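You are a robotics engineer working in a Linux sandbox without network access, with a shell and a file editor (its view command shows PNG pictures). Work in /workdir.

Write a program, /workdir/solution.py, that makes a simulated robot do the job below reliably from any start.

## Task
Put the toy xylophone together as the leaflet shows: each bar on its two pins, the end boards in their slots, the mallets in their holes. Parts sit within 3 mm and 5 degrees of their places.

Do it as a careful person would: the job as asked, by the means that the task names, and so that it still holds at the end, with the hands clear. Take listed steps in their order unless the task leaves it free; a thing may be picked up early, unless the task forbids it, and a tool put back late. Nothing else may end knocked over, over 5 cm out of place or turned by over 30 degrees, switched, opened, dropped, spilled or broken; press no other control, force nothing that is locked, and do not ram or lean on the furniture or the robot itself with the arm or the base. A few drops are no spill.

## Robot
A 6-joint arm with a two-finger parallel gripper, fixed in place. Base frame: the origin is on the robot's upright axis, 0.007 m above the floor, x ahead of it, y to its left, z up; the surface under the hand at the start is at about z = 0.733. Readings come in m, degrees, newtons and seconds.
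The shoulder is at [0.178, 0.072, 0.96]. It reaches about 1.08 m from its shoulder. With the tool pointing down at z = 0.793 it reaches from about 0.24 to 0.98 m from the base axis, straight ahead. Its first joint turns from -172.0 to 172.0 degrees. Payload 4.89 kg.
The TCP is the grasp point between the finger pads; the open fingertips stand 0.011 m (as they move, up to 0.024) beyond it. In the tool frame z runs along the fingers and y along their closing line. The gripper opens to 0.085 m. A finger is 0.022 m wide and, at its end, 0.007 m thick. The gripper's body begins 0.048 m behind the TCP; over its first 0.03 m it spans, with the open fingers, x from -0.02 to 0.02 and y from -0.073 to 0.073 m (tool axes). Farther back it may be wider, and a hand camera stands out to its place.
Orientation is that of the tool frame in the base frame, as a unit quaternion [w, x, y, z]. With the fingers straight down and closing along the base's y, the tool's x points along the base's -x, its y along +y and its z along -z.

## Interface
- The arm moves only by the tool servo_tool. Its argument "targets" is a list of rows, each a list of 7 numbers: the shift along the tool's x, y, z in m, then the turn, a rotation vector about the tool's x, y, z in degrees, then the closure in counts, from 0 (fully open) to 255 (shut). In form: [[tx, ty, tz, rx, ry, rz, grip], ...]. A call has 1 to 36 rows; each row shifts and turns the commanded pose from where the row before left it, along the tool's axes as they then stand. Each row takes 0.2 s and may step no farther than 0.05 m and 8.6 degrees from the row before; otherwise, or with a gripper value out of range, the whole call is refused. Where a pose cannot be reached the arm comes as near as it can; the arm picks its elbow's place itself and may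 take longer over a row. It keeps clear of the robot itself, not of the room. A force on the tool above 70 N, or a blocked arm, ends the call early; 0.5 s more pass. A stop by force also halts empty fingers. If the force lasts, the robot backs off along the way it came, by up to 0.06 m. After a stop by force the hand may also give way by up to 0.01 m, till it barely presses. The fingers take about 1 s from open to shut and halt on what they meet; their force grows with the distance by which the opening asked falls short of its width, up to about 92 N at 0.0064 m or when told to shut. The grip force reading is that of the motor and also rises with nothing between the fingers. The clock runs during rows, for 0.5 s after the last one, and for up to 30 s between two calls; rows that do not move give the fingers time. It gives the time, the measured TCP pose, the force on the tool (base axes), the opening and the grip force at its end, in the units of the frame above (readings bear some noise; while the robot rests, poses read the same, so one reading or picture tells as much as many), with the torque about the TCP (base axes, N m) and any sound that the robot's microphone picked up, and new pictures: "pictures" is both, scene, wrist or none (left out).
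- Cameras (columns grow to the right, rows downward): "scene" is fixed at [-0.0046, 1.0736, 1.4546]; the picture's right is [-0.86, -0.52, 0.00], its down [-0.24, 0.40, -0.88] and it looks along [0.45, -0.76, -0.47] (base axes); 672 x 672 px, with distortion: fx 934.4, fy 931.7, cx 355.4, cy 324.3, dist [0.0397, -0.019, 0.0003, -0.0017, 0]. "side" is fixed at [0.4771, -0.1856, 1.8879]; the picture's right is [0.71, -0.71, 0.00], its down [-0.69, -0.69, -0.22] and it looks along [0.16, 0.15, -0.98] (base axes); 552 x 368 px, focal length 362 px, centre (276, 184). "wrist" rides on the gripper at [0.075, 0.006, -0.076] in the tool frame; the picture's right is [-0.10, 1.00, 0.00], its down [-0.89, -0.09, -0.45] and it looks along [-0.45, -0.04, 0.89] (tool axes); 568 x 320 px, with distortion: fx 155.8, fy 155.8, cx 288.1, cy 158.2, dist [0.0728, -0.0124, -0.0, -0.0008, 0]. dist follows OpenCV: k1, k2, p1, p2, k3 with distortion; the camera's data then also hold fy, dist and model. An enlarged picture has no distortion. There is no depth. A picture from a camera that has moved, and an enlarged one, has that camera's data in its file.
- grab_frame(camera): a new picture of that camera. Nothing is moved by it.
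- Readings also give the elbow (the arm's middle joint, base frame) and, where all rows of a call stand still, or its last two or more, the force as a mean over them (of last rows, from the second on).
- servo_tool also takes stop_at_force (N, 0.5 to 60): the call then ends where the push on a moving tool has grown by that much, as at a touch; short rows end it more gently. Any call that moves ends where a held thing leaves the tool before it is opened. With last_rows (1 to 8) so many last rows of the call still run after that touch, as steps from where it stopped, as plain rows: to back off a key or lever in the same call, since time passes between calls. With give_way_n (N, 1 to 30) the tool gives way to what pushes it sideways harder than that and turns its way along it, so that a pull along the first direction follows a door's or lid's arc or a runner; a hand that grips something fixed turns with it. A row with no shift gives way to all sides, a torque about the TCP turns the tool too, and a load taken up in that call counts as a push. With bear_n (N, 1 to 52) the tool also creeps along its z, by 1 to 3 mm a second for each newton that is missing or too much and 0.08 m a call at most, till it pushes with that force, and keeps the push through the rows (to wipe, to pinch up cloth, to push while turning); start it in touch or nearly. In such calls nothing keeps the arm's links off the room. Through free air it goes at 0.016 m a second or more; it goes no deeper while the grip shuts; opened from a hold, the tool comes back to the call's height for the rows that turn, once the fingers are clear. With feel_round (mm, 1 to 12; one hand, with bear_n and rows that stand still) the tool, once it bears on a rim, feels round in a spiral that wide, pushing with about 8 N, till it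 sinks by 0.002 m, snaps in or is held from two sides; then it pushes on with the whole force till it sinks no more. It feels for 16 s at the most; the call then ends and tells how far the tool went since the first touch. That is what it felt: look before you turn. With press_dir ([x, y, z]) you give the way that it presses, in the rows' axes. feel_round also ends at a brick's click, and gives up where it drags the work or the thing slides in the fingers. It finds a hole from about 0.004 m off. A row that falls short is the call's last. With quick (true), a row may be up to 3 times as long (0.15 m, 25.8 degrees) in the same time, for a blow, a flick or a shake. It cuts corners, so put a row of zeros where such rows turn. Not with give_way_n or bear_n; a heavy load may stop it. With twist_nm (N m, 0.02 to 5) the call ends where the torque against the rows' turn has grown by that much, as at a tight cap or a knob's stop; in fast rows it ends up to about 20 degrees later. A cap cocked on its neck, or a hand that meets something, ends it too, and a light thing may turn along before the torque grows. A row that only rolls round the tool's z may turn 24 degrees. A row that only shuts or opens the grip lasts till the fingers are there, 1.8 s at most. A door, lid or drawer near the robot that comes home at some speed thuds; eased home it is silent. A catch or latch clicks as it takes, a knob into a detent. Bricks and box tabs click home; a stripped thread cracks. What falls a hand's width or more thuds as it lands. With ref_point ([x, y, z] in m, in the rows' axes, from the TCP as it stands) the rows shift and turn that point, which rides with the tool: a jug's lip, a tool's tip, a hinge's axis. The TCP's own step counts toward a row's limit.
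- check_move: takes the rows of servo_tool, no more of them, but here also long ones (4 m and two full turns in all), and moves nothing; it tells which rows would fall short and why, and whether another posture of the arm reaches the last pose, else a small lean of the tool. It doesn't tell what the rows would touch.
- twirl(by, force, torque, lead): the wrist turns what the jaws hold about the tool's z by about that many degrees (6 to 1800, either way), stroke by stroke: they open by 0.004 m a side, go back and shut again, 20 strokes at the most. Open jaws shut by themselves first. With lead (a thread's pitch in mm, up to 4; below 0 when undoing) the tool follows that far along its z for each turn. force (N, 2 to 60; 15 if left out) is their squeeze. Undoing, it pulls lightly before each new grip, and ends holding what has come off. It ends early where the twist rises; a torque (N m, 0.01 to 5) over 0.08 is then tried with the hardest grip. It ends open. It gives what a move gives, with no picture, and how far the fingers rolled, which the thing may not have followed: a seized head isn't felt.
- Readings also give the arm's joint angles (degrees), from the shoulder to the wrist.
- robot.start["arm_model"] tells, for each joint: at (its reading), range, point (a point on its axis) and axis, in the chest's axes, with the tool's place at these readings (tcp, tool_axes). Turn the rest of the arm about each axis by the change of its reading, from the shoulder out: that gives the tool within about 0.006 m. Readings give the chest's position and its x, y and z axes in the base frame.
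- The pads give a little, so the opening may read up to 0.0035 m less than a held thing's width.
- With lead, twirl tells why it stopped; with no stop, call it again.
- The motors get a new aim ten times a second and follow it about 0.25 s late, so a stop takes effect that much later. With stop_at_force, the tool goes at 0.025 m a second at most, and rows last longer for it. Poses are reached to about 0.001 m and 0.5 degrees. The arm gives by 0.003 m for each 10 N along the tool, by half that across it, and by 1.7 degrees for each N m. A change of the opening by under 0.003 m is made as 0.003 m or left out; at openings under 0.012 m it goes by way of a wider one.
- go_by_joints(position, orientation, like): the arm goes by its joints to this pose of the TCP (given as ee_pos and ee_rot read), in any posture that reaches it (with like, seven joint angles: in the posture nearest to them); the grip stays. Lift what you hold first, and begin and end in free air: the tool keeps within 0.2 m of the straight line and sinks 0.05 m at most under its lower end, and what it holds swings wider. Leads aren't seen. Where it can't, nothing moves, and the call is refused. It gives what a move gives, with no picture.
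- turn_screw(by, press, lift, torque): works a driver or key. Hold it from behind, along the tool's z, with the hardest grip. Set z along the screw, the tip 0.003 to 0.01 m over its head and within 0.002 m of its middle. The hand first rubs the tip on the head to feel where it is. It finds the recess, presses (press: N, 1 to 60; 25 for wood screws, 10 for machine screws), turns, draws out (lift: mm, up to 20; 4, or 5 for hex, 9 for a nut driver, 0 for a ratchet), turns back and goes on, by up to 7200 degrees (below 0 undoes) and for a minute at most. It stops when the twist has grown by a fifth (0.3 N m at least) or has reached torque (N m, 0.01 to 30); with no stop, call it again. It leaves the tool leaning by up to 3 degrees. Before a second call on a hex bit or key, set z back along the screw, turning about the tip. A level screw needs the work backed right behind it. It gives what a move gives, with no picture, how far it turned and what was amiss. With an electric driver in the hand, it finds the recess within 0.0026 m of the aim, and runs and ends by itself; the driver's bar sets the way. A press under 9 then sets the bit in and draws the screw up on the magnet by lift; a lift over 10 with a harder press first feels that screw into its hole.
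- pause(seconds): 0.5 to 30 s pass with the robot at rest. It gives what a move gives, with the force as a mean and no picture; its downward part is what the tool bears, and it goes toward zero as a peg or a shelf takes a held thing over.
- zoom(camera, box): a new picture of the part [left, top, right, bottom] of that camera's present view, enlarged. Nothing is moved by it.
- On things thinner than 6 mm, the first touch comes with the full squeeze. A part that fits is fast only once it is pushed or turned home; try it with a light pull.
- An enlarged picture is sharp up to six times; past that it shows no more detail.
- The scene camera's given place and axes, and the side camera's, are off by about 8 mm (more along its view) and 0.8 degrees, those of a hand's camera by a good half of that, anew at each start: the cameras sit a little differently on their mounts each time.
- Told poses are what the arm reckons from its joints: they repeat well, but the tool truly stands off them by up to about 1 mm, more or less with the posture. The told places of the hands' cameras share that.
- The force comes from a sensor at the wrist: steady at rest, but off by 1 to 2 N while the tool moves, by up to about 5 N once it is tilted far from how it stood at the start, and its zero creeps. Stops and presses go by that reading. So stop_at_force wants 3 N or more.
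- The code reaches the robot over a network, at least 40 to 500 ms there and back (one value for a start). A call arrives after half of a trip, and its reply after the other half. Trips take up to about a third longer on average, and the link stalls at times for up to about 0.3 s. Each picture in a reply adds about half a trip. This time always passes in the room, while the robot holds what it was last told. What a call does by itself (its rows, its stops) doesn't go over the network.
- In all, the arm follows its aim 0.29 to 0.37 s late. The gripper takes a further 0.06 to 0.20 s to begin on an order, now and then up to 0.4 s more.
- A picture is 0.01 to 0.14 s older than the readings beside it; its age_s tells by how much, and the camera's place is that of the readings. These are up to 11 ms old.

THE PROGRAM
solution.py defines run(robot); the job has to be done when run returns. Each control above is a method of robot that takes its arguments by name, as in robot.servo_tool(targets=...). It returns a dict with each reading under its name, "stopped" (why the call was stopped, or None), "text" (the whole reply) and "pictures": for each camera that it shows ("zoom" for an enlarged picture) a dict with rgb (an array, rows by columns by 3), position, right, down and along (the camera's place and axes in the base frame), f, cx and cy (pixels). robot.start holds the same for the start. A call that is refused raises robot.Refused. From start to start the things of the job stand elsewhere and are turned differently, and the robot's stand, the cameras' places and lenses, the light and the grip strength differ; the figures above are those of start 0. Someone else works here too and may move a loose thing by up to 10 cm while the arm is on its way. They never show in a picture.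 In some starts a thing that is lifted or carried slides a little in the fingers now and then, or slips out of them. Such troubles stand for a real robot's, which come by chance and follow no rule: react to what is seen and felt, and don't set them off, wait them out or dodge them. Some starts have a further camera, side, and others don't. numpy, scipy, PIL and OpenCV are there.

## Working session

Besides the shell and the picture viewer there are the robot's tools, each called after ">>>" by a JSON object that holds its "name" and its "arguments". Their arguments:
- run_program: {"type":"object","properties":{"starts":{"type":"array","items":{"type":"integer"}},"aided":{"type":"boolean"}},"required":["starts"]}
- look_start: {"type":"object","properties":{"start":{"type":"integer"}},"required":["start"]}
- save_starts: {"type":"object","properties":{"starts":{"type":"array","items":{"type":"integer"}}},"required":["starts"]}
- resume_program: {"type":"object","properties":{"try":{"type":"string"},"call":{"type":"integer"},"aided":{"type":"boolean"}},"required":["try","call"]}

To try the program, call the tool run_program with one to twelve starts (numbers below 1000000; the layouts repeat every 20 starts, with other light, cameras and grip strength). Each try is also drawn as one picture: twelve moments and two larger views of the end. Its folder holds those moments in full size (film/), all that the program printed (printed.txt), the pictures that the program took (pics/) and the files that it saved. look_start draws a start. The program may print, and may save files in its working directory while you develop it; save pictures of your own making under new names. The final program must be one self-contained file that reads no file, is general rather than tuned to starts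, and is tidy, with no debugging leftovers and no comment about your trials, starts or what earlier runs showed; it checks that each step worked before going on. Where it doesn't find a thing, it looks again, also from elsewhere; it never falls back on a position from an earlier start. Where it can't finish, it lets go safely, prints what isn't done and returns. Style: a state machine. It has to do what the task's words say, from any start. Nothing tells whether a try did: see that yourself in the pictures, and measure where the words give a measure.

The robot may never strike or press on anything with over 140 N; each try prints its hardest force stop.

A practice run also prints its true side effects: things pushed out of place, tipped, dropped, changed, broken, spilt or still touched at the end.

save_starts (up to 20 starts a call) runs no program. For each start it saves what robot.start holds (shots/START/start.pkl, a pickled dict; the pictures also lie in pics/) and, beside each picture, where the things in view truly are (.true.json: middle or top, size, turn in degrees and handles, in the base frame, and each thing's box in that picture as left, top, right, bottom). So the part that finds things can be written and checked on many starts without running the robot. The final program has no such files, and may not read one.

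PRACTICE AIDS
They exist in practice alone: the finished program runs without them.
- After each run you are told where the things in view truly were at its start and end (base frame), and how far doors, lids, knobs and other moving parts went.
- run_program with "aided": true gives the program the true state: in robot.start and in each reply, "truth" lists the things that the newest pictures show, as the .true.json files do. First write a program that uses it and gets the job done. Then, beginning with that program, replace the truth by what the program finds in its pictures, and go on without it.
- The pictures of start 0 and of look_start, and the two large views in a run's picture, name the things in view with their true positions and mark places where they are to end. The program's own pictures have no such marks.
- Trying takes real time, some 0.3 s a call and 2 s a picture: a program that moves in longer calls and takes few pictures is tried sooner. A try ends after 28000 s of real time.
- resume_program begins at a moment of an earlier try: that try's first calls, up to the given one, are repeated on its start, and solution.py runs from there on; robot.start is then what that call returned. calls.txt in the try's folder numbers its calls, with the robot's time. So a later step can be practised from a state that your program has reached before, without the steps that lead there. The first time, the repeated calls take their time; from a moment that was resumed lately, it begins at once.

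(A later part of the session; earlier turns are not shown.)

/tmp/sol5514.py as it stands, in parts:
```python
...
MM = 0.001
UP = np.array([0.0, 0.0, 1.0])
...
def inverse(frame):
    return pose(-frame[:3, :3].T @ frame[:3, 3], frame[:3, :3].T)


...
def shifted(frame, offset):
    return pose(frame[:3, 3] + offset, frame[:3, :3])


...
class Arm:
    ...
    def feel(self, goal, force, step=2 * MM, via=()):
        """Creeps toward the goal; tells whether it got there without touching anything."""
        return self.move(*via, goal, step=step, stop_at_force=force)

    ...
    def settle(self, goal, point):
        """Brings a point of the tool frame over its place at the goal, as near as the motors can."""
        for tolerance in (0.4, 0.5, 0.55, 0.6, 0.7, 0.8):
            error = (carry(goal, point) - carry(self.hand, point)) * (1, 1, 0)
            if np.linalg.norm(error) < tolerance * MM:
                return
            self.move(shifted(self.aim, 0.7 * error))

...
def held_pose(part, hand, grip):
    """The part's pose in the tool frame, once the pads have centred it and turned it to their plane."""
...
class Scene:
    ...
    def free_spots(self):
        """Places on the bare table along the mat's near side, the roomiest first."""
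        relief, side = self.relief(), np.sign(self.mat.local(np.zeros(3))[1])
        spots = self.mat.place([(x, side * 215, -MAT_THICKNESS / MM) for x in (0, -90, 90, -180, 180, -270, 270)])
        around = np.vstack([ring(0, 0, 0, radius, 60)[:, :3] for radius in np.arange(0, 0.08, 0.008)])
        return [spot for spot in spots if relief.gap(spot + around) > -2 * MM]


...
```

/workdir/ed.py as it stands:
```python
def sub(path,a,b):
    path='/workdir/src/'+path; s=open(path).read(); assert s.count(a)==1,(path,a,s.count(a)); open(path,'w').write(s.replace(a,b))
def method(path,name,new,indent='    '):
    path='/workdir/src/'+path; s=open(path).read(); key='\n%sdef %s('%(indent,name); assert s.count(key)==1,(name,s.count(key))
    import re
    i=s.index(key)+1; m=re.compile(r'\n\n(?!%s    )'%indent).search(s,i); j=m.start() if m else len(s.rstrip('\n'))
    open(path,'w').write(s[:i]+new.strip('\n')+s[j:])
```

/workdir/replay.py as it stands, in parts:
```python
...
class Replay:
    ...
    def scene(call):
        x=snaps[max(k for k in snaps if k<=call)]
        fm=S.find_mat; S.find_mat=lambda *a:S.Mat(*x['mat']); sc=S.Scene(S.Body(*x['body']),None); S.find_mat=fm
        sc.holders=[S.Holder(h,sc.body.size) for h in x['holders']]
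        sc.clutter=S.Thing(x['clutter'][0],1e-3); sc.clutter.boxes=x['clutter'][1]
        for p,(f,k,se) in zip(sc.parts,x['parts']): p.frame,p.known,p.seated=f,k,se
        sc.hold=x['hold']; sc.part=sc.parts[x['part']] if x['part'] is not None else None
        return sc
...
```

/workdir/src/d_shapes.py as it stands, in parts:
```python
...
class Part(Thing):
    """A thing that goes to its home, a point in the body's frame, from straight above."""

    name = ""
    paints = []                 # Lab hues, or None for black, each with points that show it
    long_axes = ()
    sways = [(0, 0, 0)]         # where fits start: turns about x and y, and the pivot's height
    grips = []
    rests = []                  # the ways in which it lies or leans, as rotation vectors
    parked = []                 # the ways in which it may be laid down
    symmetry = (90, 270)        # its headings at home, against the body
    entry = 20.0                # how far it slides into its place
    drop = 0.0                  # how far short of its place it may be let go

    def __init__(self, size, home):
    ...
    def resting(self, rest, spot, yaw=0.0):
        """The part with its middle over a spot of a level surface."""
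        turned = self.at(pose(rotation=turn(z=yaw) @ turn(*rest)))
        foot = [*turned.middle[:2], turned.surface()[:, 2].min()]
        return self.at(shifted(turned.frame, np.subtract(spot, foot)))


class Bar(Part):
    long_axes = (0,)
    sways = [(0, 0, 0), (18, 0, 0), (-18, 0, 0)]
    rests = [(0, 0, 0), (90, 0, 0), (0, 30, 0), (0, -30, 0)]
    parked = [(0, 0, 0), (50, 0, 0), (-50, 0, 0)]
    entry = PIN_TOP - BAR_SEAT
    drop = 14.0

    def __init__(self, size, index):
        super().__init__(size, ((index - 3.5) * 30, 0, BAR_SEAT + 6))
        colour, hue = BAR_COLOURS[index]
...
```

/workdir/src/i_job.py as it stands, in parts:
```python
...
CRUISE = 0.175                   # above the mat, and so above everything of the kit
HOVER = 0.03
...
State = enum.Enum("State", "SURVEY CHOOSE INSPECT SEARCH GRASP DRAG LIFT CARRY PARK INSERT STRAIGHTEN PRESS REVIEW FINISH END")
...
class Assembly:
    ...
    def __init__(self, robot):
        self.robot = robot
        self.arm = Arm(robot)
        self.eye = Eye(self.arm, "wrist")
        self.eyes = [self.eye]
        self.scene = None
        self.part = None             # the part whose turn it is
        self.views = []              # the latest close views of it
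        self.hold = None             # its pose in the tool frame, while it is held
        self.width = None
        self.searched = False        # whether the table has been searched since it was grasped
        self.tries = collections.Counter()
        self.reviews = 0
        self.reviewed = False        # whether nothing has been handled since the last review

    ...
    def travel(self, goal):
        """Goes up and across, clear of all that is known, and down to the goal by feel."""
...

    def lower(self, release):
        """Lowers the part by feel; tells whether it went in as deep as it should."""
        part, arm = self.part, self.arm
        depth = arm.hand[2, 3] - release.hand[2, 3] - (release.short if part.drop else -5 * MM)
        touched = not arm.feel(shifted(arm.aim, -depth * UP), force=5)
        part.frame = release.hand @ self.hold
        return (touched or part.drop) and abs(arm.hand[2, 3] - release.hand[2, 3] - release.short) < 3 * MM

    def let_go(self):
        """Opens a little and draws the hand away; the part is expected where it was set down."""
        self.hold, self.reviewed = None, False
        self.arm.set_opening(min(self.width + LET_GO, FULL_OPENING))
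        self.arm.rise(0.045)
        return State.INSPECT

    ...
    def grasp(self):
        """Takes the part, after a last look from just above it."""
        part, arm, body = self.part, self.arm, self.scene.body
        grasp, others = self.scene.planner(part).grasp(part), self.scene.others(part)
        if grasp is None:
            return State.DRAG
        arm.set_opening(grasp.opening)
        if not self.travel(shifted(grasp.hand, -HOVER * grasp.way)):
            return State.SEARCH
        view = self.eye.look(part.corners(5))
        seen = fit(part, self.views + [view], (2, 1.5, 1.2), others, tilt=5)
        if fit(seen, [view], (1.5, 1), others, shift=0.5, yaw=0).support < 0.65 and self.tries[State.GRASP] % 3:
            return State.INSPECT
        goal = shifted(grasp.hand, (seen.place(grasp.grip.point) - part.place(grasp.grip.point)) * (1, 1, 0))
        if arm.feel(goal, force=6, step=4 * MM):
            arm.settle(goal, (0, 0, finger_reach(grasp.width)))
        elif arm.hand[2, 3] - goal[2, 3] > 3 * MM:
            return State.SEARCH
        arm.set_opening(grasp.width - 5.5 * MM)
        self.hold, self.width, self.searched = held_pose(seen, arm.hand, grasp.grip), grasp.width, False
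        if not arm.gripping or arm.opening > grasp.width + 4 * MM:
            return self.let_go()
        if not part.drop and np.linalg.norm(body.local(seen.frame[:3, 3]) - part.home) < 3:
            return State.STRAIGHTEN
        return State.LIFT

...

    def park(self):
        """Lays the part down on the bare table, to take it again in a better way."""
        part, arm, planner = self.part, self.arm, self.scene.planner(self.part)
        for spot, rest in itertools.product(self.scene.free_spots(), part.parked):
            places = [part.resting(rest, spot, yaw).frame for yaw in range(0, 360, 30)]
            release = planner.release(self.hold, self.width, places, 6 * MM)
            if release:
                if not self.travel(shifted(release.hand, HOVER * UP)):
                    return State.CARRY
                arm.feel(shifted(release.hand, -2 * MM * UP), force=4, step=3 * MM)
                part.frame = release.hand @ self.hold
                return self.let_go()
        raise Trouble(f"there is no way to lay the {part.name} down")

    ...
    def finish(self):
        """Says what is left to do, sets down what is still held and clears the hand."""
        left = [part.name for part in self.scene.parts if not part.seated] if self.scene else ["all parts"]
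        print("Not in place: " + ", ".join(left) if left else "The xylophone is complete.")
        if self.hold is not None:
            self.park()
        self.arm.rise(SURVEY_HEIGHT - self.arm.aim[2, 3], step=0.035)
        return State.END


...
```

```bash
cd /workdir && cat src/e_fit.py src/f_find.py
```

```text
# ------------------------------------------------------------------ fitting shapes to views

def sample(image, pixels):
    pixels = np.asarray(pixels, np.float32)
    flat = pixels.reshape(len(pixels), -1, 2)
    values = cv2.remap(image, flat, None, cv2.INTER_LINEAR, borderMode=cv2.BORDER_REPLICATE)
    return values.reshape(*pixels.shape[:-1], -1)


def visible_edges(thing, view, others):
    edges = thing.edges(thing.local(view.camera[:3, 3]))
    return edges[view.shows(thing.place(edges[:, :3]), (*thing.pieces(), *others))]


def match(thing, edges, view, reach):
    """Looks across each edge sample for the picture's edge, about this many metres far.

    Gives the offsets in pixels, the edges' strengths, the reach in pixels, and how the
    offsets change as the samples move in the camera's frame.
    """
    to_camera = inverse(view.camera)
    local = carry(to_camera, thing.place(edges[:, :3]))
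    pixels = view.pixels(local)
    along = unit(view.pixels(carry(to_camera, thing.place(edges[:, :3] + 0.1 * edges[:, 3:6]))) - pixels)
    across = along[:, ::-1] * (-1, 1)
    gain = view.focal / np.maximum(local[:, 2], 0.01)
    spread = np.clip(reach * gain, 1.0, 40.0)
    steps = np.arange(-int(2 * spread.max()) - 4, int(2 * spread.max()) + 5)
    grid = (pixels[:, None, None] + steps[:, None, None] * across[:, None, None]
            + np.array([[-1.3], [0], [1.3]]) * along[:, None, None])
    profile = sample(view.lab, grid).mean(2)
    slope = (profile[:, 2:] - profile[:, :-2]) / 2
    strength = np.linalg.norm(slope, axis=2) * ((edges[:, 6:] != HOLE) | (slope[..., 0] > 0))
    left, peak, right = strength[:, :-2], strength[:, 1:-1], strength[:, 2:]
    offsets = steps[2:-2] + np.clip(0.5 * (left - right) / np.minimum(left - 2 * peak + right, -1e-6), -1, 1)
    peak = np.maximum(peak - 0.5, 0) * ((peak >= left) & (peak > right))
    best = (np.sqrt(peak) * np.exp(-0.5 * (offsets / spread[:, None]) ** 2)).argmax(1)
    rows = np.arange(len(edges))
    depthwise = -(across * local[:, :2]).sum(1) * gain / view.focal
    return (offsets[rows, best], peak[rows, best] * view.frames(pixels), spread,
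            np.column_stack([across, depthwise]) * gain[:, None], local)


def fit(thing, views, reaches, others=(), shift=20, tilt=0, yaw=20, stretch=0, scale=0, mount=0):
    """A copy of the thing, moved so that its edges lie on those of the views.

    The search narrows through the reaches (mm). The other arguments say how far it may shift
    (mm) and turn (degrees) about its own axes, stretch along them and scale (shares). With
    mount, the camera's place on the hand is corrected too. The copy's support is the share
    of its edges that were found.
    """
    thing = thing.at(thing.frame)
    ones = np.ones(3)
    leeway = np.concatenate([ones * shift * MM, np.radians([*(ones[:2] * tilt), yaw]), ones * stretch,
                             [scale], ones * mount * 2 * MM, ones * mount * np.radians(0.4)])
    total, seen = np.zeros(len(leeway)), []
    for number, reach in enumerate(np.repeat(reaches, 2)):
        if number % 4 == 0:
            seen = [(view, visible_edges(thing, view, others)) for view in views]
            seen = [(view, edges) for view, edges in seen if len(edges) >= 12]
        normal, pull = np.eye(len(leeway)), -total
        for view, edges in seen:
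            offsets, strength, spread, slope, local = match(thing, edges, view, reach * MM)
            own = slope @ view.camera[:3, :3].T @ thing.frame[:3, :3]
            arms = edges[:, :3] * thing.size
            jacobian = leeway * np.column_stack([own, np.cross(arms, own), arms * own, (arms * own).sum(1),
                                                 -slope, -np.cross(local, slope)])
            weights = np.minimum(strength / 2, 1) / (1 + (2 * offsets / spread) ** 2) / spread
            normal = normal + jacobian.T @ (jacobian * weights[:, None])
            pull = pull + jacobian.T @ (weights * offsets)
        step = np.linalg.solve(normal, pull)
        total += step
        step = step * leeway
        thing.frame = thing.frame @ pose(step[:3], turn(*np.degrees(step[3:6])))
        thing.size = thing.size * (1 + step[6:9] + step[9])
        if mount:
            eye = views[0].eye
            eye.correction = eye.correction @ pose(step[10:13], turn(*np.degrees(step[13:])))
    thing.support = support(thing, views, others)
    return thing


def support(thing, views, others=(), reach=0.9):
    """The share of the thing's edges that the views show within the reach (mm) of where they belong."""
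    found = []
    for view in views:
        edges = visible_edges(thing, view, others)
        edges = edges[edges[:, 6] != CREASE]
        if len(edges):
            offsets, strength, spread, _, _ = match(thing, edges, view, reach * MM)
            found += list((np.abs(offsets) < spread) * np.minimum(strength, 1))
    return float(np.sum(found) / max(len(found), 12))


class Plan:
    """Top views of an area, in which level outlines are searched for."""

    CELL = 2.5 * MM

    def __init__(self, views, low, high):
        self.views = views
        self.low = np.array(low[:2], float)
        self.cells = tuple(int(n) for n in (np.array(high[:2]) - self.low) / self.CELL)
        self.maps = {}

    def top_view(self, view, height):
        """The view's colours laid onto a level plane, and where it has any."""
        to_camera = inverse(view.camera)
        lens = np.array([[view.focal, 0, view.centre[0]], [0, view.focal, view.centre[1]], [0, 0, 1]])
        warp = lens @ np.column_stack([to_camera[:3, :2] * self.CELL, carry(to_camera, [*self.low, height])])
        flags = cv2.INTER_LINEAR | cv2.WARP_INVERSE_MAP
        inside = cv2.warpPerspective(np.ones(view.lab.shape[:2], np.uint8), warp, self.cells, flags=flags)
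        return cv2.warpPerspective(view.lab, warp, self.cells, flags=flags), cv2.erode(inside, np.ones((5, 5)))

    def edge_map(self, height):
        """Edges on which the views agree at this height, as vectors of twice their angle."""
        level = round(height / (4 * MM))
        if level not in self.maps:
            total, count = 0.0, 0.5
            for view in self.views:
                image, inside = self.top_view(view, level * 4 * MM)
                dx, dy = (cv2.Sobel(image, -1, i, 1 - i, scale=0.125) for i in (1, 0))
                xx, yy, xy = (np.einsum("ijk,ijk->ij", a, b) for a, b in ((dx, dx), (dy, dy), (dx, dy)))
                total = total + np.dstack([yy - xx, -2 * xy]) * (inside / (xx + yy + 6))[..., None]
                count = count + inside[..., None].astype(np.float32)
            self.maps[level] = total / count
        return self.maps[level]

    def sweep(self, thing, yaws, count):
        """The places where the thing's outline fits best, when it is slid and turned level."""
        middle = thing.middle
        edges = thing.edges(thing.local(middle + 10 * UP))
        points, ways = thing.place(edges[:, :3]), edges[:, 3:6] @ thing.frame[:3, :3].T
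        level = (np.abs(ways[:, 2]) < 0.87) & (edges[:, 6] != CREASE)
        points, ways = points[level], ways[level]
        pad = int(np.linalg.norm(points - middle, axis=1).max() / self.CELL) + 2
        heights, layers = np.unique(np.round(points[:, 2] / (4 * MM)), return_inverse=True)
        angles = np.radians(np.arange(24) * 15)
        maps = [[np.pad(self.edge_map(height * 4 * MM) @ np.float32([np.cos(a), np.sin(a)]), pad)
                 for a in angles] for height in heights]
        columns, rows = self.cells
        best, best_yaw = np.zeros((2, rows, columns), np.float32)
        for yaw in yaws:
            cells = np.round((points - middle) @ turn(z=yaw).T / self.CELL).astype(int) + pad
            bins = np.round((heading(ways.T) + yaw) / 7.5).astype(int) % 24
            score = np.zeros_like(best)
            for (column, row, _), layer, direction in zip(cells, layers, bins):
                score += maps[layer][direction][row:row + rows, column:column + columns]
            best_yaw[score > best] = yaw
            best = np.maximum(best, score)
        peaks = np.argwhere((best == cv2.dilate(best, np.ones((11, 11)))) & (best > 0))
        found = []
        for row, column in sorted(peaks, key=lambda peak: -best[tuple(peak)])[:count]:
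            spot = [*(self.low + self.CELL * np.array([column, row])), middle[2]]
            found.append(thing.at(pose(spot, turn(z=best_yaw[row, column])) @ shifted(thing.frame, -middle)))
            found[-1].support = best[row, column] / len(points)
        return found



# ------------------------------------------------------------------ finding things in views

AREA = (0.25, -0.8), (1.15, 0.72)
SURE, FIRM, LIKELY = 0.75, 0.68, 0.58        # supports of a fitted shape


def showing(views, thing):
    return [view for view in views if view.frames(view.project(thing.middle))]


def strongest(things):
    return sorted(things, key=lambda thing: -thing.support)


def distance(thing, other):
    return np.linalg.norm(thing.middle - other.middle)


def plan_around(views, thing, radius):
    return Plan(showing(views, thing), thing.middle - radius, thing.middle + radius)


def find_body(views):
    """Sweeps for the body, then tries heights and scales; corrects the camera's mount with it."""
    plan, eye = Plan(views, *AREA), views[0].eye
    eye.correction = np.eye(4)
    shapes = [Body(pose(height * UP), size * MM) for size in (0.93, 0.98, 1.03, 1.08)
              for height in np.arange(0.726, 0.78, 0.01)]
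    rough = strongest(guess for shape in shapes[1::3] for guess in plan.sweep(shape, range(0, 360, 4), 1))[0]
    plan, trials = plan_around(views, rough, 0.22), []
    yaws = heading(rough.frame[:3, 0]) + np.array([-2, 0, 2, 178, 180, 182])
    for guess in [guess for shape in shapes for guess in plan.sweep(shape, yaws, 1)]:
        eye.correction = np.eye(4)
        trials.append((fit(guess, plan.views, (6, 4, 3, 2, 1), scale=0.03, mount=1), eye.correction))
    body, eye.correction = max(trials, key=lambda trial: trial[0].support)
    return body


def find_camera(view, things):
    """Corrects a fixed camera's place by the things in its view, most of all by the first one.

    Tells whether that worked.
    """
    eye, group, swings, trials = view.eye, Thing(things[0].frame, things[0].size), [], []
    group.level_edges = visible_edges(Group(things), view, [])[::2]
    for swing in itertools.product(np.arange(-3, 3, 0.15), repeat=2):
        eye.correction = pose(rotation=turn(*swing))
        swings.append((support(group, [view], reach=2), eye.correction))
    for _, eye.correction in sorted(swings, key=lambda swing: -swing[0])[:12]:
        seen = fit(group, [view], (6, 4, 3, 2, 1), shift=0, yaw=0, mount=3)
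        trials.append((seen.support, eye.correction))
    best, eye.correction = max(trials, key=lambda trial: trial[0])
    fit(things[0], [view], (1, 0.6), things, shift=0, yaw=0, mount=1)
    return best > SURE


def find_mat(views, body):
    """Sweeps for the mat under the body: first for its width and heading, then for its length."""
    plan, mat = plan_around(views, body, 0.5), Mat(body.frame, MM)
    for axis, step, yaws in ((1, 0.03, range(-30, 31)), (0, 0.01, (-0.5, 0, 0.5))):
        sizes = [np.where(np.arange(3) == axis, share * MM, mat.size) for share in np.arange(0.91, 1.1, step)]
        mat = strongest(guess for size in sizes for guess in plan.sweep(Mat(mat.frame, size), yaws, 1))[0]
    within = Mat(mat.frame, mat.size * (0.99, 0.97, 1))
    return fit(within, views, (5, 3, 2, 1), [body], shift=(20, 20, 0), stretch=(0.05, 0.05, 0))


def painted(part, views, others):
    """Whether the views show the part's colours where the part is supposed to be."""
    for hue, points in part.paints:
        points, votes = part.place(points), [False]
        for view in views:
            light, *tint = sample(view.lab, view.project(points))[view.shows(points, others)].T
            if hue is None:
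                votes += list((light < 35) & (np.hypot(*tint) < 12))
            else:
                votes += list((np.hypot(*tint) > 9) & (np.abs(wrap(heading(tint) - hue)) < 42))
        if np.mean(votes) <= (0.8 if hue is None else 0.5):
            return False
    return True


def refine(part, views, others):
    """The part fitted freely; without support if its colour or its length belie it."""
    stretch = (0.1 * isinstance(part, Bar), 0, 0)
    best = fit(part, views, (1.5, 1), others, tilt=20, stretch=stretch)
    for sway in part.sways:
        trial = fit(part.swayed(*sway), views, (5, 3, 2, 1), others, tilt=20, stretch=stretch)
        if trial.support > best.support + 0.02:
            best = trial
        if best.support > 0.85:
            break
    found = fit(part.at(best.frame), views, (1.5, 1), others, tilt=20)
    found.support *= abs(best.size[0] / part.size[0] - 1) < 0.023 and painted(found, views, others)
    return found


def guesses_in_holders(part, plan, body):
    """Places where an end board or a mallet may stand, each with its holder."""
    holders = [holder for height in (0, -MAT_THICKNESS) for holder in plan.sweep(
        Holder(shifted(body.frame, height * UP), body.size), range(0, 180, 3), 10)]
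    for holder in strongest(holders):
        holder = fit(holder, plan.views, (4, 3, 2, 1), [body], shift=(20, 20, 0))
        for side in (1, -1) if holder.support > 0.5 else ():
            foot = holder.place((side * (30 if isinstance(part, Board) else 40), 0, 5))
            yield part.at(pose(foot, holder.frame[:3, :3] @ turn(z=90))), holder


def guesses_lying(part, plan, body):
    """Places where the part may lie: on the table or the mat, or else on top of something."""
    for heights in (MAT_THICKNESS * np.array([-1, -0.5, 0]), np.arange(1, 11) * 0.009):
        for rest in part.rests:
            shapes = [part.resting(rest, body.frame[:3, 3] + height * UP) for height in heights]
            yaws = range(0, 180 if isinstance(part, Bar) else 360, 4)
            guesses = strongest(guess for shape in shapes for guess in plan.sweep(shape, yaws, 20))
            for guess in itertools.islice((g for g in guesses if painted(g, plan.views, [body])), 10):
                yield guess, None


def find_part(part, plan, body, others):
    """The part where the views show it best, and the holder that it stands in, if any."""
    at_home = [(part.at(part.homes(body)[0]), None)]
    in_holders = [] if isinstance(part, Bar) else guesses_in_holders(part, plan, body)
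    best, least = (None, None), LIKELY
    for guess, holder in itertools.chain(at_home, in_holders, guesses_lying(part, plan, body)):
        found = refine(guess, showing(plan.views, guess), others + [holder] * bool(holder))
        if found.support > least and all(distance(found, other) > 0.008 for other in others):
            best, least = (found, holder), found.support
        if least > SURE:
            break
    return best


def triangulate(views):
    """Points in space at which the features of neighbouring views meet."""
    sift, points = cv2.SIFT_create(contrastThreshold=0.015), [np.zeros((0, 3))]
    features = [(view, *sift.detectAndCompute(view.rgb, None)) for view in views]
    for (a, spots_a, looks_a), (b, spots_b, looks_b) in itertools.combinations(features, 2):
        base = b.camera[:3, 3] - a.camera[:3, 3]
        if 0.05 < np.linalg.norm(base) < 0.3 and min(len(spots_a), len(spots_b)) > 1:
            pairs = [first for first, second in cv2.BFMatcher().knnMatch(looks_a, looks_b, k=2)
                     if first.distance < 0.8 * second.distance]
            rays_a = a.rays([spots_a[pair.queryIdx].pt for pair in pairs])
            rays_b = b.rays([spots_b[pair.trainIdx].pt for pair in pairs])
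            normals = np.cross(rays_a, rays_b)
            depths = (np.cross(base, rays_b) * normals).sum(1) / np.maximum((normals ** 2).sum(1), 1e-9)
            meet = (np.abs(unit(normals) @ base) < 1.5 * MM) & (depths > 0.15) & (depths < 1)
            points.append((a.camera[:3, 3] + rays_a * depths[:, None])[meet])
    return np.vstack(points)


def find_clutter(views, relief):
    """Whatever else stands on the table, such as the leaflet, as a set of columns."""
    points = triangulate(views)
    points = points[(points[:, 2] > relief.floor + 0.03) & (relief.widened(15).at(points) < relief.floor + 0.015)]
    points = np.unique(np.round(points / 0.004), axis=0) * 0.004
    points = points[cKDTree(points).query_ball_point(points, 0.03, return_length=True) >= 4]
    clutter = Thing(pose(relief.floor * UP), MM)
    clutter.boxes = np.array([block(x, y, 0.13 * z, 0.13 * z, 0, 1.06 * z) for x, y, z in clutter.local(points)])
    return clutter
```

```bash
cd /workdir && cat src/g_plan.py src/h_scene.py src/recorder.py src/dev.py src/exp1.py src/exp2.py; cat ed.py an.py replay.py par.sh
```

```text
# ------------------------------------------------------------------ planning the hand's poses

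class Relief:
    """The heights of all that stands on the table, on a millimetre grid."""

    ORIGIN, SHAPE = np.array([0.1, -1.0]), np.array([1250, 1900])

    def __init__(self, floor, things):
        self.floor = floor
        self.heights = np.full(self.SHAPE, floor, np.float32)
        for thing in things:
            for low, high in thing.boxes:
                self.add(thing, low, high)

    def cells(self, points):
        return np.clip(np.round((points[..., :2] - self.ORIGIN) / MM).astype(int), 0, self.SHAPE - 1)

    def add(self, thing, low, high):
        """Raises the cells to where their vertical lines leave a box of the thing."""
        cells = self.cells(thing.place(list(itertools.product(*zip(low, high)))))
        window = tuple(map(slice, cells.min(0), cells.max(0) + 1))
        feet = thing.local(np.insert(np.dstack(np.mgrid[window]) * MM + self.ORIGIN, 2, 0, axis=2))
        up = thing.frame[2, :3] / thing.size + 1e-9
        first, second = (low - feet) / up, (high - feet) / up
        enter, leave = np.minimum(first, second).max(2), np.maximum(first, second).min(2)
        self.heights[window] = np.maximum(self.heights[window], leave * (enter < leave))

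    def widened(self, cells):
        twin = copy.copy(self)
        twin.heights = cv2.dilate(self.heights, cv2.getStructuringElement(cv2.MORPH_ELLIPSE, (2 * cells + 1,) * 2))
        return twin

    def at(self, points):
        return self.heights[tuple(self.cells(points).T)]

    def gap(self, points):
        """How far the points could sink before one of them touches."""
        return (points[:, 2] - self.at(points)).min()


@functools.lru_cache(maxsize=64)
def hand_points(opening, width):
    return np.vstack([Fingers(np.eye(4), opening, width).surface(), Palm(np.eye(4), MM).surface()])


def lean_of(hand):
    return angle_between(hand[:3, 2], -UP)


Grasp = collections.namedtuple("Grasp", "cost hand way grip width opening")
Release = collections.namedtuple("Release", "cost hand short")
LET_GO = 7 * MM


class Planner:
    """Chooses hand poses for a part that are within reach and clear of all else."""

    def __init__(self, relief, body):
        self.body = body
        self.tight, self.roomy = relief.widened(1), relief.widened(4)

    def release(self, hold, width, places, drop):
        """The best way to bring a held part to one of the places, or short of it by the drop at most."""
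        points, options = hand_points(width + LET_GO, width), []
        for place in places:
            hand = place @ inverse(hold)
            if lean_of(hand) < 56 and reachable(hand) and reachable(shifted(hand, 0.04 * UP)):
                short = max(1.2 * MM - self.tight.gap(carry(hand, points)), 0)
                cramped = self.roomy.gap(carry(hand, points)) + short < 0
                if short <= drop:
                    options.append(Release(lean_of(hand) / 30 + wrist_roll(hand) / 90 + cramped, hand, short))
        return min(options, key=lambda option: option.cost, default=None)

    def approaches(self, part, grips):
        """The hand in many attitudes on the grips, each with its way in; the plainest come first."""
        options, rolls = [], [0] if part.guided(self.body) else range(-20, 21, 4)
        for grip, side in itertools.product(grips, (1, -1)):
            closing = side * part.frame[:3, :3] @ grip.axis
            slope, yaw = 90 - angle_between(closing, UP), heading(closing) - 90
            plain = grip.cost + abs(slope) / 20 + abs(wrap(yaw - heading(part.frame[:3, 3]))) / 120
            options += [(plain + abs(pitch) / 15 + abs(roll) / 2, grip, yaw, slope + roll, pitch)
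                        for pitch in range(-48, 49, 6) for roll in rolls if abs(slope + roll) < 42]
        for cost, grip, yaw, roll, pitch in sorted(options, key=lambda option: option[0]):
            upright = turn(z=yaw) @ turn(x=roll)
            rotation = upright @ turn(y=pitch) @ FINGERS_DOWN
            corner = 11 * MM * np.array([pitch / 64, 0, -abs(np.sin(np.radians(pitch)))])
            tip = part.place(grip.point) - upright @ (corner + grip.depth * part.size[0] * UP)
            hand = pose(tip - finger_reach(grip.width * part.size[0]) * rotation[:, 2], rotation)
            if reachable(shifted(hand, 0.03 * UP)):
                yield cost, hand, -upright[:, 2], grip

    def grasp(self, part):
        """The best grasp, by far preferring one with which the part can be put in its place."""
        best, least = None, np.inf
        for plain, hand, way, grip in self.approaches(part, part.grips):
            if plain >= least:
                break
            width = grip.width * part.size[0]
            for play, narrow in ((13 * MM, 0), (6 * MM, 0.8)):
                opening = min(width + play, FULL_OPENING)
                points = carry(hand, hand_points(opening, width))
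                rise = max(0.8 * MM - self.tight.gap(points), 0)
                if rise > grip.spare * MM or self.tight.gap(points - 0.03 * way) < 0:
                    continue
                raised = shifted(hand, -rise / -way[2] * way)
                cost = plain + narrow + 0.6 * rise / MM + 2 * (self.roomy.gap(points) + rise < 0)
                if cost < least:
                    release = self.release(held_pose(part, raised, grip), width,
                                           part.homes(self.body), part.drop * part.size[0])
                    cost += release.cost if release else 12
                if cost < least:
                    best, least = Grasp(cost, raised, way, grip, width, opening), cost
        return best

    def way_out(self, points):
        """The shortest level shift that takes the points from under whatever overhangs them."""
        shifts = [length * turn(z=yaw)[:, 0] for length in np.arange(0, 0.06, 0.004) for yaw in range(0, 360, 30)]
        return next((shift for shift in shifts if self.roomy.gap(points + shift) > 0), np.zeros(3))

    def touch(self, part):
        """The shut hand with its tips on top of the part's middle, or None."""
        top = [*part.middle[:2], Relief(0, [part]).at(part.middle)]
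        axes = [axis for axis in np.eye(3) if abs(part.frame[2, :3] @ axis) < 0.7]
        for _, hand, _, _ in self.approaches(part, [Grip(part.local(top), axis, 0, 0, 0, 0) for axis in axes]):
            if self.tight.gap(carry(hand, hand_points(0, 0))) > 0:
                return hand
        return None

    def slide(self, part):
        """The shortest free level shift after which the part can be grasped, or None."""
        inner = part.middle + 0.85 * (part.surface() - part.middle)
        ceiling = max(self.tight.at(inner).max(), self.tight.floor) + 2 * MM
        for length in (0.025, 0.05, 0.08, 0.11):
            options = []
            for yaw in range(0, 360, 30):
                shift = length * turn(z=yaw)[:, 0]
                if all(self.tight.at(inner + share * shift).max() < ceiling for share in np.linspace(0, 1.1, 12)):
                    grasp = self.grasp(part.at(shifted(part.frame, shift)))
                    options += [(grasp.cost, shift)] if grasp else []
            if options:
                return min(options, key=lambda option: option[0])[1]
        return None


def held_pose(part, hand, grip):
    """The part's pose in the tool frame, once the pads have centred it and turned it to their plane."""
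    hold = inverse(hand) @ part.frame
    point, axis = part.at(hold).place(grip.point), hold[:3, :3] @ grip.axis
    across = np.array([0.0, np.sign(axis[1]), 0.0])
    swing = turn(*unit(np.cross(axis, across)) * angle_between(axis, across))
    return pose(point * (1, 0, 1), swing) @ shifted(hold, -point)


# ------------------------------------------------------------------ what is known of the table

class Scene:
    """The body, the mat, the holders, the clutter, and the parts in the leaflet's order."""

    def __init__(self, body, views):
        size = body.size
        self.body, self.mat = body, find_mat(views, body)
        self.holders, self.clutter = [], Thing(np.eye(4), MM)
        self.parts = ([Bar(size, index) for index in range(8)]
                      + [Board(size, (x, 0, SLOT_FLOOR)) for x in (-SLOT_X, SLOT_X)]
                      + [Mallet(size, (SOCKET_X, y, SOCKET_FLOOR)) for y in (SOCKET_Y, -SOCKET_Y)])

    @property
    def level(self):
        return self.body.frame[2, 3]

    @property
    def known(self):
        return [part for part in self.parts if part.known]

    def others(self, part=None):
        return [self.body, *self.holders, *(other for other in self.known if other is not part)]

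    def relief(self, without=None):
        return Relief(self.level - MAT_THICKNESS, [self.mat, self.clutter, *self.others(without)])

    def planner(self, part):
        return Planner(self.relief(without=part), self.body)

    def track_body(self, views, guess=None, least=FIRM):
        """Fits the body anew, with the parts that sit on it; tells whether the views show it."""
        things = [self.body] + [part for part in self.parts if part.seated]
        others = [thing for thing in self.others() if thing not in things]
        group = Group(things).at((guess or self.body).frame)
        group = fit(group, views, (3, 2, 1, 0.6), others, shift=(5, 5, 0), yaw=2)
        if group.support < least:
            return False
        for thing, moved in zip(things, group.pieces()):
            thing.frame = moved.frame
        return True

    def track(self, part, views):
        """Fits the part anew; tells whether it is about where it was."""
        found = refine(part, views, self.others(part))
        part.known = found.support > LIKELY
        if part.known:
            part.frame = part.upright(found.frame)
        return part.known

    def update(self, views, held=None):
        """Checks the things that the views cover, and looks for those that are missing."""
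        plan = Plan(views, *AREA)
        if len(showing(views, self.body)) > 1 and not self.track_body(views):
            for guess in plan.sweep(self.body, range(0, 360, 2), 1):
                self.track_body(views, guess)
        for part in self.known:
            if not part.seated and part is not held and len(showing(views, part)) > 1:
                self.track(part, showing(views, part))
        for part in reversed(self.parts):
            found, holder = (None, None) if part.known else find_part(part, plan, self.body, self.others())
            if found:
                part.frame, part.known = part.upright(found.frame), True
            if holder:
                self.holders = [old for old in self.holders if distance(old, holder) > 0.13] + [holder]

    def pair_up(self):
        """Gives each of two like parts the nearer home."""
        for a, b in (self.parts[8:10], self.parts[10:]):
            if a.known and b.known and (a.middle - b.middle) @ (self.body.place(a.home) - self.body.place(b.home)) < 0:
                a.frame, b.frame = b.frame, a.frame

    def free_spots(self):
        """Places on the bare table along the mat's near side, the roomiest first."""
        relief, side = self.relief(), np.sign(self.mat.local(np.zeros(3))[1])
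        spots = self.mat.place([(x, side * 215, -MAT_THICKNESS / MM) for x in (0, -90, 90, -180, 180, -270, 270)])
        around = np.vstack([ring(0, 0, 0, radius, 60)[:, :3] for radius in np.arange(0, 0.08, 0.008)])
        return [spot for spot in spots if relief.gap(spot + around) > -2 * MM]

import pickle as _pickle
class _Recorder:
    def __init__(s, robot):
        s._r = robot; s.start = robot.start; s.Refused = robot.Refused
        s._f = open('log.pkl', 'wb'); s._n = 0
        s._put('start', {}, robot.start)
    def _put(s, name, args, reply):
        r = dict(reply)
        r['pictures'] = {c: {**p, 'rgb': cv2.imencode('.png', np.asarray(p['rgb']))[1] if name == 'start' else None} for c, p in (reply.get('pictures') or {}).items()}
        _pickle.dump((name, args, r), s._f); s._f.flush()
    def __getattr__(s, name):
        def call(**k):
            r = getattr(s._r, name)(**k); s._n += 1; s._put(name, k, r)
            if r.get('truth'): s.truth = r['truth']
            return r
        return call

import time as _time, sys as _sys
_LOG=open('dev.txt','w'); _SNAP=open('snap.pkl','wb')
_T0=_time.time()
def note(*a): print(*a,file=_LOG,flush=True)
np.set_printoptions(suppress=True,precision=1,linewidth=200)
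def _wrap(cls,name,after):
    f=getattr(cls,name)
    def g(s,*a,**k):
        before=dict(vars(s)); r=f(s,*a,**k); after(s,before,r,*a,**k); return r
    setattr(cls,name,g)
_fit=fit; _last=[]
def fit(*a,**k):
    r=_fit(*a,**k); _last.append(r.support); del _last[:-12]; return r
_step=Assembly.step
def _step2(s,state):
    globals()['JOB']=s; c=s.scene
    if c: _pickle.dump(dict(call=s.robot._n,state=state.name,eyes={e.name:e.correction for e in s.eyes},mat=(c.mat.frame,c.mat.size),body=(c.body.frame,c.body.size),holders=[h.frame for h in c.holders],clutter=(c.clutter.frame,c.clutter.boxes),parts=[(p.frame,p.known,p.seated) for p in c.parts],hold=s.hold,part=s.part and c.parts.index(s.part)),_SNAP); _SNAP.flush()
    note('== %s %s call %d t=%.0f real=%.0f'%(state.name,s.part.name if s.part else '',s.robot._n,s.arm.reading['time_s'],_time.time()-_T0)); return _step(s,state)
Assembly.step=_step2
def _d(a,b): 
    d=inverse(a)@b; return '%s %s'%(d[:3,3]*1e3,turn_of(d))
_wrap(Assembly,'measure_hold',lambda s,b,r,v: note('  hold',_d(b['hold'],s.hold),['%.2f'%support(s.part,[x],s.scene.others(s.part)) for x in v],'open %.1f/%.1f'%(s.arm.opening*1e3,s.width*1e3)))
_tb=Scene.track_body
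def _tb2(s,*a,**k):
    f=s.body.frame; r=_tb(s,*a,**k); note('  body',r,_d(f,s.body.frame),'sup %.2f'%_last[-1]); return r
Scene.track_body=_tb2
_wrap(Arm,'feel',lambda s,b,r,g,**k: r or note('  TOUCH',k['force'],(s.hand[:3,3]-g[:3,3])*1e3,s.reading['force'],str(s.reading['stopped'])[:60]))
_wrap(Assembly,'release',lambda s,b,r: note('  release',r[0] and 'short %.1f ang %s'%(r[0].short*1e3,hand_angles(r[0].hand))))
_wrap(Arm,'settle',lambda s,b,r,g,p: note('  settle',(carry(g,p)-carry(s.hand,p))*1e3))
_wrap(Arm,'send',lambda s,b,r,*a,**k: (not r and 'stop_at_force' not in k or 'sound' in s.reading['text']) and note('  SEND',r,s.reading['stopped'],[l for l in s.reading['text'].split('\n') if 'sound' in l or 'short' in l or 'row' in l]))
_wrap(Planner,'grasp',lambda s,b,r,p: note('  grasp',r and 'c%.1f %s ang%s op%.0f'%(r.cost,r.grip.point,hand_angles(r.hand),(r.opening-r.width)*1e3)))
_track=Scene.track
def _track2(s,p,v):
    f=p.frame; r=_track(s,p,v); m=p.misfit(s.body)
    note('  track',p.name,r,_d(f,p.frame),'sup %.2f'%_last[-1],'misfit %.1f %.1f'%(m[0]*1e3,m[1]),'tilt %.1f'%angle_between(p.frame[:3,2],UP)); return r
Scene.track=_track2
_sup=support
def support(*a,**k):
    r=_sup(*a,**k)
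    if _sys._getframe(1).f_code.co_name=='grasp': note('  hover sup %.2f'%r,_d(JOB.part.frame,a[0].frame))
    return r
_wrap(Assembly,'review',lambda s,b,r: note('  review',['%.2f'%x for x in _last]))
_fc=find_camera
def find_camera(v,*a):
    r=_fc(v,*a); note('  camera',r,'%.2f'%_last[-1],_d(np.eye(4),v.eye.correction)); return r
_fp=find_part
def find_part(p,*a):
    r=_fp(p,*a); note('  find',p.name,r[0] and '%.2f %s tilt %.0f'%(r[0].support,r[0].middle*1e3,angle_between(r[0].frame[:3,2],UP))); return r
def run(robot):
    Assembly(robot if 'Replay' in type(robot).__name__ else _Recorder(robot)).run()

import random
def _truth(job):
    T=[t for t in job.robot.truth if 'mallet' in t['name']]
    t=min(T,key=lambda t:np.linalg.norm(np.subtract(t['centre'],job.arm.hand[:3,3])[:2])); return t
def _release(job,tag):
    arm,w=job.arm,job.width; v=random.choice('ABCDEF'); t0=_truth(job)
    if v=='B': arm.rise(1*MM)
    if v=='C': arm.rise(2.5*MM)
    if v=='F': arm.rise(-1*MM)
    if v in 'DE': arm.set_opening(w-1*MM)
    if v=='E': arm.set_opening(w+2.2*MM)
    arm.set_opening(w+7*MM); arm.send([STILL]*3)
    t=_truth(job)
    note('REL',v,tag,t0['tilt'],t['tilt'],*(np.subtract(t['centre'],t0['centre'])@arm.hand[:3,:3]*1e3).round()[:2])
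    return t['tilt']
def _let_go(job):
    arm=job.arm; tilt=_release(job,'full 0'); base=arm.hand; foot=pose(job.hold[:3,3])
    while tilt<1 and job.count<90:
        job.count+=1
        arm.move(base); arm.set_opening(job.width-5.5*MM); p=random.choice((0,0.5,-0.5))
        g=base@foot@pose(rotation=turn(y=p))@inverse(foot)
        arm.move(shifted(base,5*MM*UP),shifted(g,5*MM*UP),step=3*MM); arm.feel(shifted(g,-4*MM*UP),force=5)
        tilt=_release(job,'light %.2f'%turn_of(inverse(base)@arm.hand)[1])
        if job.count%12==0: break
    job.hold=None; arm.rise(0.045); return State.INSPECT
Assembly.let_go=_let_go
def run(robot):
    job=Assembly(_Recorder(robot)); job.count=0; job.step(State.SURVEY)
    while job.count<90 and job.arm.reading['time_s']<1300:
        job.part=job.scene.parts[random.choice((10,11))]; job.tries.clear()
        s=job.step(State.INSPECT); job.part.seated=False
        s=State.GRASP if s is State.CHOOSE else s
        while s not in (State.CHOOSE,State.FINISH): s=job.step(s)
        if s is State.FINISH: break

_dropped=set(); _rng=None
_choose=Assembly.choose
def _choose2(s):
    for p in s.scene.parts[2:8]: p.seated=True
    if all(p.seated for p in s.scene.parts): s.reviewed=True; globals()['_over']=True
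    return _choose(s)
Assembly.choose=_choose2
_carry=Assembly.carry
def _carry2(s):
    global _rng
    _rng=_rng or np.random.default_rng(int(abs(s.scene.body.frame[0,3])*1e3))
    if id(s.part) not in _dropped and s.arm.gripping:
        _dropped.add(id(s.part)); k=s.scene.parts.index(s.part)
        if k in (8,10): s.arm.move(shifted(s.arm.aim,[*_rng.normal(size=2)*0.006,0.01]))
        else:
            _,hover=s.release()
            if hover is not None:
                share=1 if k==1 else _rng.uniform(0.3,1)
                s.travel(pose((*(s.arm.aim[:2,3]*(1-share)+share*hover[:2,3]),hover[2,3]+0.06),hover[:3,:3]))
        s.arm.set_opening(s.width+0.004); s.arm.send([STILL]*5); s.arm.set_opening(s.width-0.0055); note('  DROPPED')
    return _carry(s)
Assembly.carry=_carry2
_over=False
_finish=Assembly.finish
def _finish2(s):
    if _over or not s.scene: return _finish(s)
    if s.hold is not None: s.park()
    s.part.seated=s.part.known=True
    return State.CHOOSE
Assembly.finish=_finish2
def sub(path,a,b):
    path='/workdir/src/'+path; s=open(path).read(); assert s.count(a)==1,(path,a,s.count(a)); open(path,'w').write(s.replace(a,b))
def method(path,name,new,indent='    '):
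    path='/workdir/src/'+path; s=open(path).read(); key='\n%sdef %s('%(indent,name); assert s.count(key)==1,(name,s.count(key))
    import re
    i=s.index(key)+1; m=re.compile(r'\n\n(?!%s    )'%indent).search(s,i); j=m.start() if m else len(s.rstrip('\n'))
    open(path,'w').write(s[:i]+new.strip('\n')+s[j:])
# an.py GLOB : compact anomaly summary of dev.txt
import sys,glob,re,numpy as np
NORMAL='CHOOSE INSPECT GRASP LIFT CARRY INSERT INSPECT'.split()
num=lambda s:[float(x) for x in re.findall(r'-?\d+\.?\d*',s)]
for d in sorted(glob.glob('/workdir/runs/'+sys.argv[1]),key=lambda d:(d.split('_')[0],int(d.split('start')[1]))):
    groups=[[]]
    for l in open(d+'/dev.txt'):
        if l.startswith('== CHOOSE'): groups.append([])
        groups[-1].append(l.rstrip())
    print(d.split('/')[-1],[l for g in groups for l in g if l.startswith('==')][-1].split('call')[1])
    for g in groups:
        st=[l.split()[1] for l in g if l.startswith('==')]; hd=[l for l in g if l.startswith('==')]; notes=[]
        for l in g:
            w=l.split(); v=num(l)
            if w[0]=='hold' and (np.linalg.norm(v[:3])>2.5 or np.linalg.norm(v[3:6])>2.5 or min(v[6:-2])<.75): notes.append('hold %s %.0fdeg %s'%(np.round(v[:3]),np.linalg.norm(v[3:6]),v[6:-2]))
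            if w[0]=='hover' and v[0]<.75: notes.append('hover%.2f'%v[0])
            if w[0]=='TOUCH' and (v[0]!=5 or v[3]>6.8): notes.append('touch%d@%.0f'%(v[0],v[3]))
            if w[0]=='SEND': notes.append(l[2:90])
            if w[0]=='body' and (w[1]=='False' or np.linalg.norm(v[:3])>1): notes.append('body%s %.1f s%.2f'%(w[1][0],np.linalg.norm(v[:3]),v[6]))
            if w[0]=='track' and ('False' in w or v[6]<.75 or 1.8<v[7]<20 or (v[7]<20 and v[8]>2.5)): notes.append('track %s %s s%.2f m%.1f/%.1f'%(w[1],'F' if 'False' in w else '',*v[6:9]))
            if w[0]=='find' and ('None' in w or v[0]<.75 or 'SURVEY' not in st): notes.append(l[2:])
            if w[0]=='review' and min(v)<.7: notes.append(l)
            if w[0]=='camera' and v[0]<.75: notes.append(l)
        if (st!=NORMAL and st not in (['SURVEY'],['CHOOSE','REVIEW'],['CHOOSE','FINISH'])) or notes:
            print('  ',' '.join(hd[min(1,len(hd)-1)].split()[2:-2]),'' if st==NORMAL else ','.join(s[:3] if s[:3]!='INS' else s[:4] for s in st[1:])[:110],'|','; '.join(notes)[:int(sys.argv[2]) if len(sys.argv)>2 else 260])
from data import *
class Stop(BaseException): pass
class Replay:
    class Refused(Exception): pass
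    def __init__(s,L,upto): s.L=L; s.start=L[0][2]; s._n=0; s.upto=upto
    def __getattr__(s,name):
        def call(**k):
            if s._n>=s.upto or s._n+1>=len(s.L): raise Stop
            s._n+=1; n,a,r=s.L[s._n]; assert n==name,(s._n,n,name); return r
        return call
def rundir(d): return d if os.path.isdir(str(d)) else sorted(glob.glob(f'/workdir/runs/{d}'))[-1]
def state(S,d,upto=600):
    """views (by call number) with the run's calibration, and the scene snapshots by call number"""
    d=rundir(d); L=load(d,upto); eyes,V=views_of(S,L); snaps={}
    with open(d+'/snap.pkl','rb') as f:
        while True:
            try: x=pickle.load(f); snaps[x['call']]=x
            except EOFError: break
    last=snaps[max(snaps)]
    for c,m in last['eyes'].items(): eyes[c].correction=m
    def scene(call):
        x=snaps[max(k for k in snaps if k<=call)]
        fm=S.find_mat; S.find_mat=lambda *a:S.Mat(*x['mat']); sc=S.Scene(S.Body(*x['body']),None); S.find_mat=fm
        sc.holders=[S.Holder(h,sc.body.size) for h in x['holders']]
        sc.clutter=S.Thing(x['clutter'][0],1e-3); sc.clutter.boxes=x['clutter'][1]
        for p,(f,k,se) in zip(sc.parts,x['parts']): p.frame,p.known,p.seated=f,k,se
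        sc.hold=x['hold']; sc.part=sc.parts[x['part']] if x['part'] is not None else None
        return sc
    return L,{v.call:v for v in V},scene
def overlay(S,v,things,others=(),z=2,colours=((0,255,0),(255,255,0),(0,255,255),(255,0,255))):
    im=cv2.resize(v.rgb,None,fx=z,fy=z,interpolation=cv2.INTER_CUBIC)
    for t,c in zip(things,list(colours)*9):
        e=S.visible_edges(t,v,[o for o in others if o is not t])
        for u in v.project(t.place(e[:,:3])): cv2.circle(im,tuple(np.round(((u+.5)*z-.5)*8).astype(int)),8,c,-1,cv2.LINE_AA,3)
    return im
def steps(d):
    snaps=[]
    with open(rundir(d)+'/snap.pkl','rb') as f:
        while True:
            try: x=pickle.load(f); snaps.append((x['call'],x['state']))
            except EOFError: break
    return [(k,k2,st) for (k,st),(k2,_) in zip(snaps,snaps[1:]) if k2>k]
export OMP_NUM_THREADS=1 OPENBLAS_NUM_THREADS=1; python3 $1 0 > /tmp/o0 & python3 $1 1 > /tmp/o1; wait; sort -s -n -k1,1 /tmp/o0 /tmp/o1
```

```bash
cd /workdir && cat > /tmp/e.py <<'EOF'
from ed import *
sub('d_shapes.py','''    paints = []                 # Lab hues, or None for black, each with points that show it
''','''    paints = []                 # Lab hues, or None for black, each with points that show it
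    chroma = 4.0                # the least that its hues have, in the shade
''')
sub('d_shapes.py','''class Bar(Part):
''','''class Bar(Part):
    chroma = 9.0
''')
sub('f_find.py','(np.hypot(*tint) > 9)','(np.hypot(*tint) > part.chroma)')
method('i_job.py','park','''
    def park(self):
        """Sets the part down, to take it again in a better way."""
        hand, arm = self.parking(), self.arm
        above = shifted(hand, HOVER * UP)
        if not self.travel(above):
            return State.CARRY
        arm.settle(above, self.hold[:3, 3])
        arm.feel(shifted(arm.aim, -(HOVER + 2 * MM) * UP), force=4, step=3 * MM)
        self.part.frame = hand @ self.hold
        return self.let_go()
''')
sub('i_job.py','''    def lower(self, release):''','''    def parking(self):
        """The hand pose that sets the held part down on the bare table, or else where it was taken."""
        part, planner = self.part, self.scene.planner(self.part)
        for spot, rest in itertools.product(self.scene.free_spots(), part.parked):
            places = [part.resting(rest, spot, yaw).frame for yaw in range(0, 360, 30)]
            release = planner.release(self.hold, self.width, places, 6 * MM)
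            if release:
                return release.hand
        return self.origin @ inverse(self.hold)

    def lower(self, release):''')
sub('i_job.py','''        self.width = None
''','''        self.width = None            # its width between the pads
        self.origin = None           # its pose when it was grasped
''')
sub('i_job.py','''        self.hold, self.width, self.searched = held_pose(seen, arm.hand, grasp.grip), grasp.width, False
''','''        self.hold, self.width = held_pose(seen, arm.hand, grasp.grip), grasp.width
        self.origin, self.searched = seen.frame, False
''')
sub('i_job.py','''        if self.hold is not None:
            self.park()
''','''        if self.hold is not None and self.park() is State.CARRY:
            self.arm.feel(shifted(self.arm.aim, -2 * CRUISE * UP), force=4, step=5 * MM)
            self.let_go()
''')
EOF
PYTHONPATH=. python3 /tmp/e.py && bash build.sh && cat t36.py t27.py t12.py && python3 t36.py | tail -8
```

```text
1610 solution.py
from replay import *
S=module()
L,V,sc=state(S,'014_start112',380)
k,k2,_=[x for x in steps('014_start112') if x[2]=='INSPECT' and x[0]>345][0]
s=sc(k); p=s.part; vs=[V[c] for c in V if k<c<=k2]
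f=S.refine(p,vs,s.others(p)); print(k,f.support,S.support(f,vs,s.others(p)),f.misfit(s.body))
for hue,pts in f.paints:
    P=f.place(pts)
    for v in vs: print(hue,np.round(S.sample(v.lab,v.project(P))[v.shows(P,s.others(p))]).astype(int).tolist())
mont([overlay(S,v,[f],s.others(p),z=1 if v.eye.name=='wrist' else .6) for v in vs],3,'v/a.png')
from replay import *
S=module()
runs=sorted(glob.glob('runs/009_*')+glob.glob('runs/010_*')+glob.glob('runs/012_*'),key=lambda d:int(d.split('start')[1]))
rng=np.random.default_rng(int(sys.argv[1]))
for run in runs[int(sys.argv[1])::2]:
    L,V,sc=state(S,run,70)
    v=[v for v in V.values() if v.eye.name=='scene'][0]; s=sc(v.call); out=[]
    P=s.body.place([(x,y,z) for x in (-143,143) for y in (-66,66) for z in (24,150)])
    old=v.project(P)
    for k in range(3):
        v.eye.correction=np.eye(4); t=time.time()
        ok=S.find_camera(v,s.others())
        if k==0: true=v.camera; ref=v.project(P); out.append('old %.1f'%(np.abs(old-ref).max()/v.focal*1300))
        out.append('%s b%.2f e%.1f %.0fs'%('ok' if ok else 'BAD',S.support(s.body,[v],s.others()),np.abs(v.project(P)-ref).max()/v.focal*1300,time.time()-t))
        v.told=true@S.pose(rng.normal(size=3)*[.008,.008,.013],S.turn(*rng.normal(size=3)*.7))
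    print(run.split('start')[1],' | '.join(out),flush=True)
from data import *
S=module(); MM=1e-3
for i in range(int(sys.argv[1]),20,2):
    eye,V,T=case(S,i); t0=time.time(); V=V[:16]
    f,sz,eye.correction=pickle.load(open(f'cal/cal{i}.pkl','rb')); b=S.Body(f,sz)
    mat=S.find_mat(V,b); plan=S.Plan(V,*S.AREA)
    parts=[S.Bar(sz,k) for k in range(8)]+[S.Board(sz,(x,0,S.END_TOP-20)) for x in (-S.SLOT_X,S.SLOT_X)]+[S.Mallet(sz,(S.SOCKET_X,y,4)) for y in (66,-66)]
    H=[]; o=[]
    for p in parts[::-1]:
        q,h=S.find_part(p,plan,b,[b]+H+[x for x in parts if x.known])
        if q is None: o.append('MISS '+p.name); continue
        p.frame=q.frame; p.known=True
        if h: H=[x for x in H if S.distance(x,h)>.13]+[h]
        d=min(np.linalg.norm(p.middle-t['centre']) for t in T if p.name.split()[0]+' ' in t['name']+' ' and 'shirt' not in t['name'])
        if q.support<.8 or d>.0025: o.append('%s %.2f %.1f'%(p.name,q.support,d*1e3))
    print(i,o,'t %.1f'%(time.time()-t0))
    pickle.dump((b.frame,sz,mat.frame,mat.size,[h.frame for h in H],[p.frame for p in parts]),open(f'cal/scene{i}.pkl','wb'))
359 0.9756146669387817 0.9756146669387817 (np.float64(0.0021706297488773008), np.float64(0.770228583554271))
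None [[16, 1, -4], [20, 1, -5], [22, 1, -6], [20, 1, -4], [17, 0, -3], [15, 1, -3], [13, 1, -3], [15, 0, -3]]
None [[13, 1, -3], [16, 1, -4], [18, 1, -4], [17, 0, -3], [11, 1, -2], [9, 0, -1], [10, 0, -2], [11, 1, -3]]
None [[12, 2, -4], [12, 2, -4], [13, 2, -4], [10, 2, -3], [8, 1, -1], [8, 2, -1], [15, 1, -2], [16, 2, -4]]
65 [[21, 0, 7], [23, 0, 7], [29, 0, 6], [35, 1, 8], [43, 0, 9], [48, 1, 10], [53, 0, 12], [56, 0, 12]]
65 [[10, 1, 6], [13, 1, 7], [13, 1, 7], [14, 1, 7], [19, 1, 10], [22, 1, 11], [25, 3, 13], [27, 3, 14]]
65 [[29, 2, 9], [35, 3, 9], [40, 3, 11]]
```

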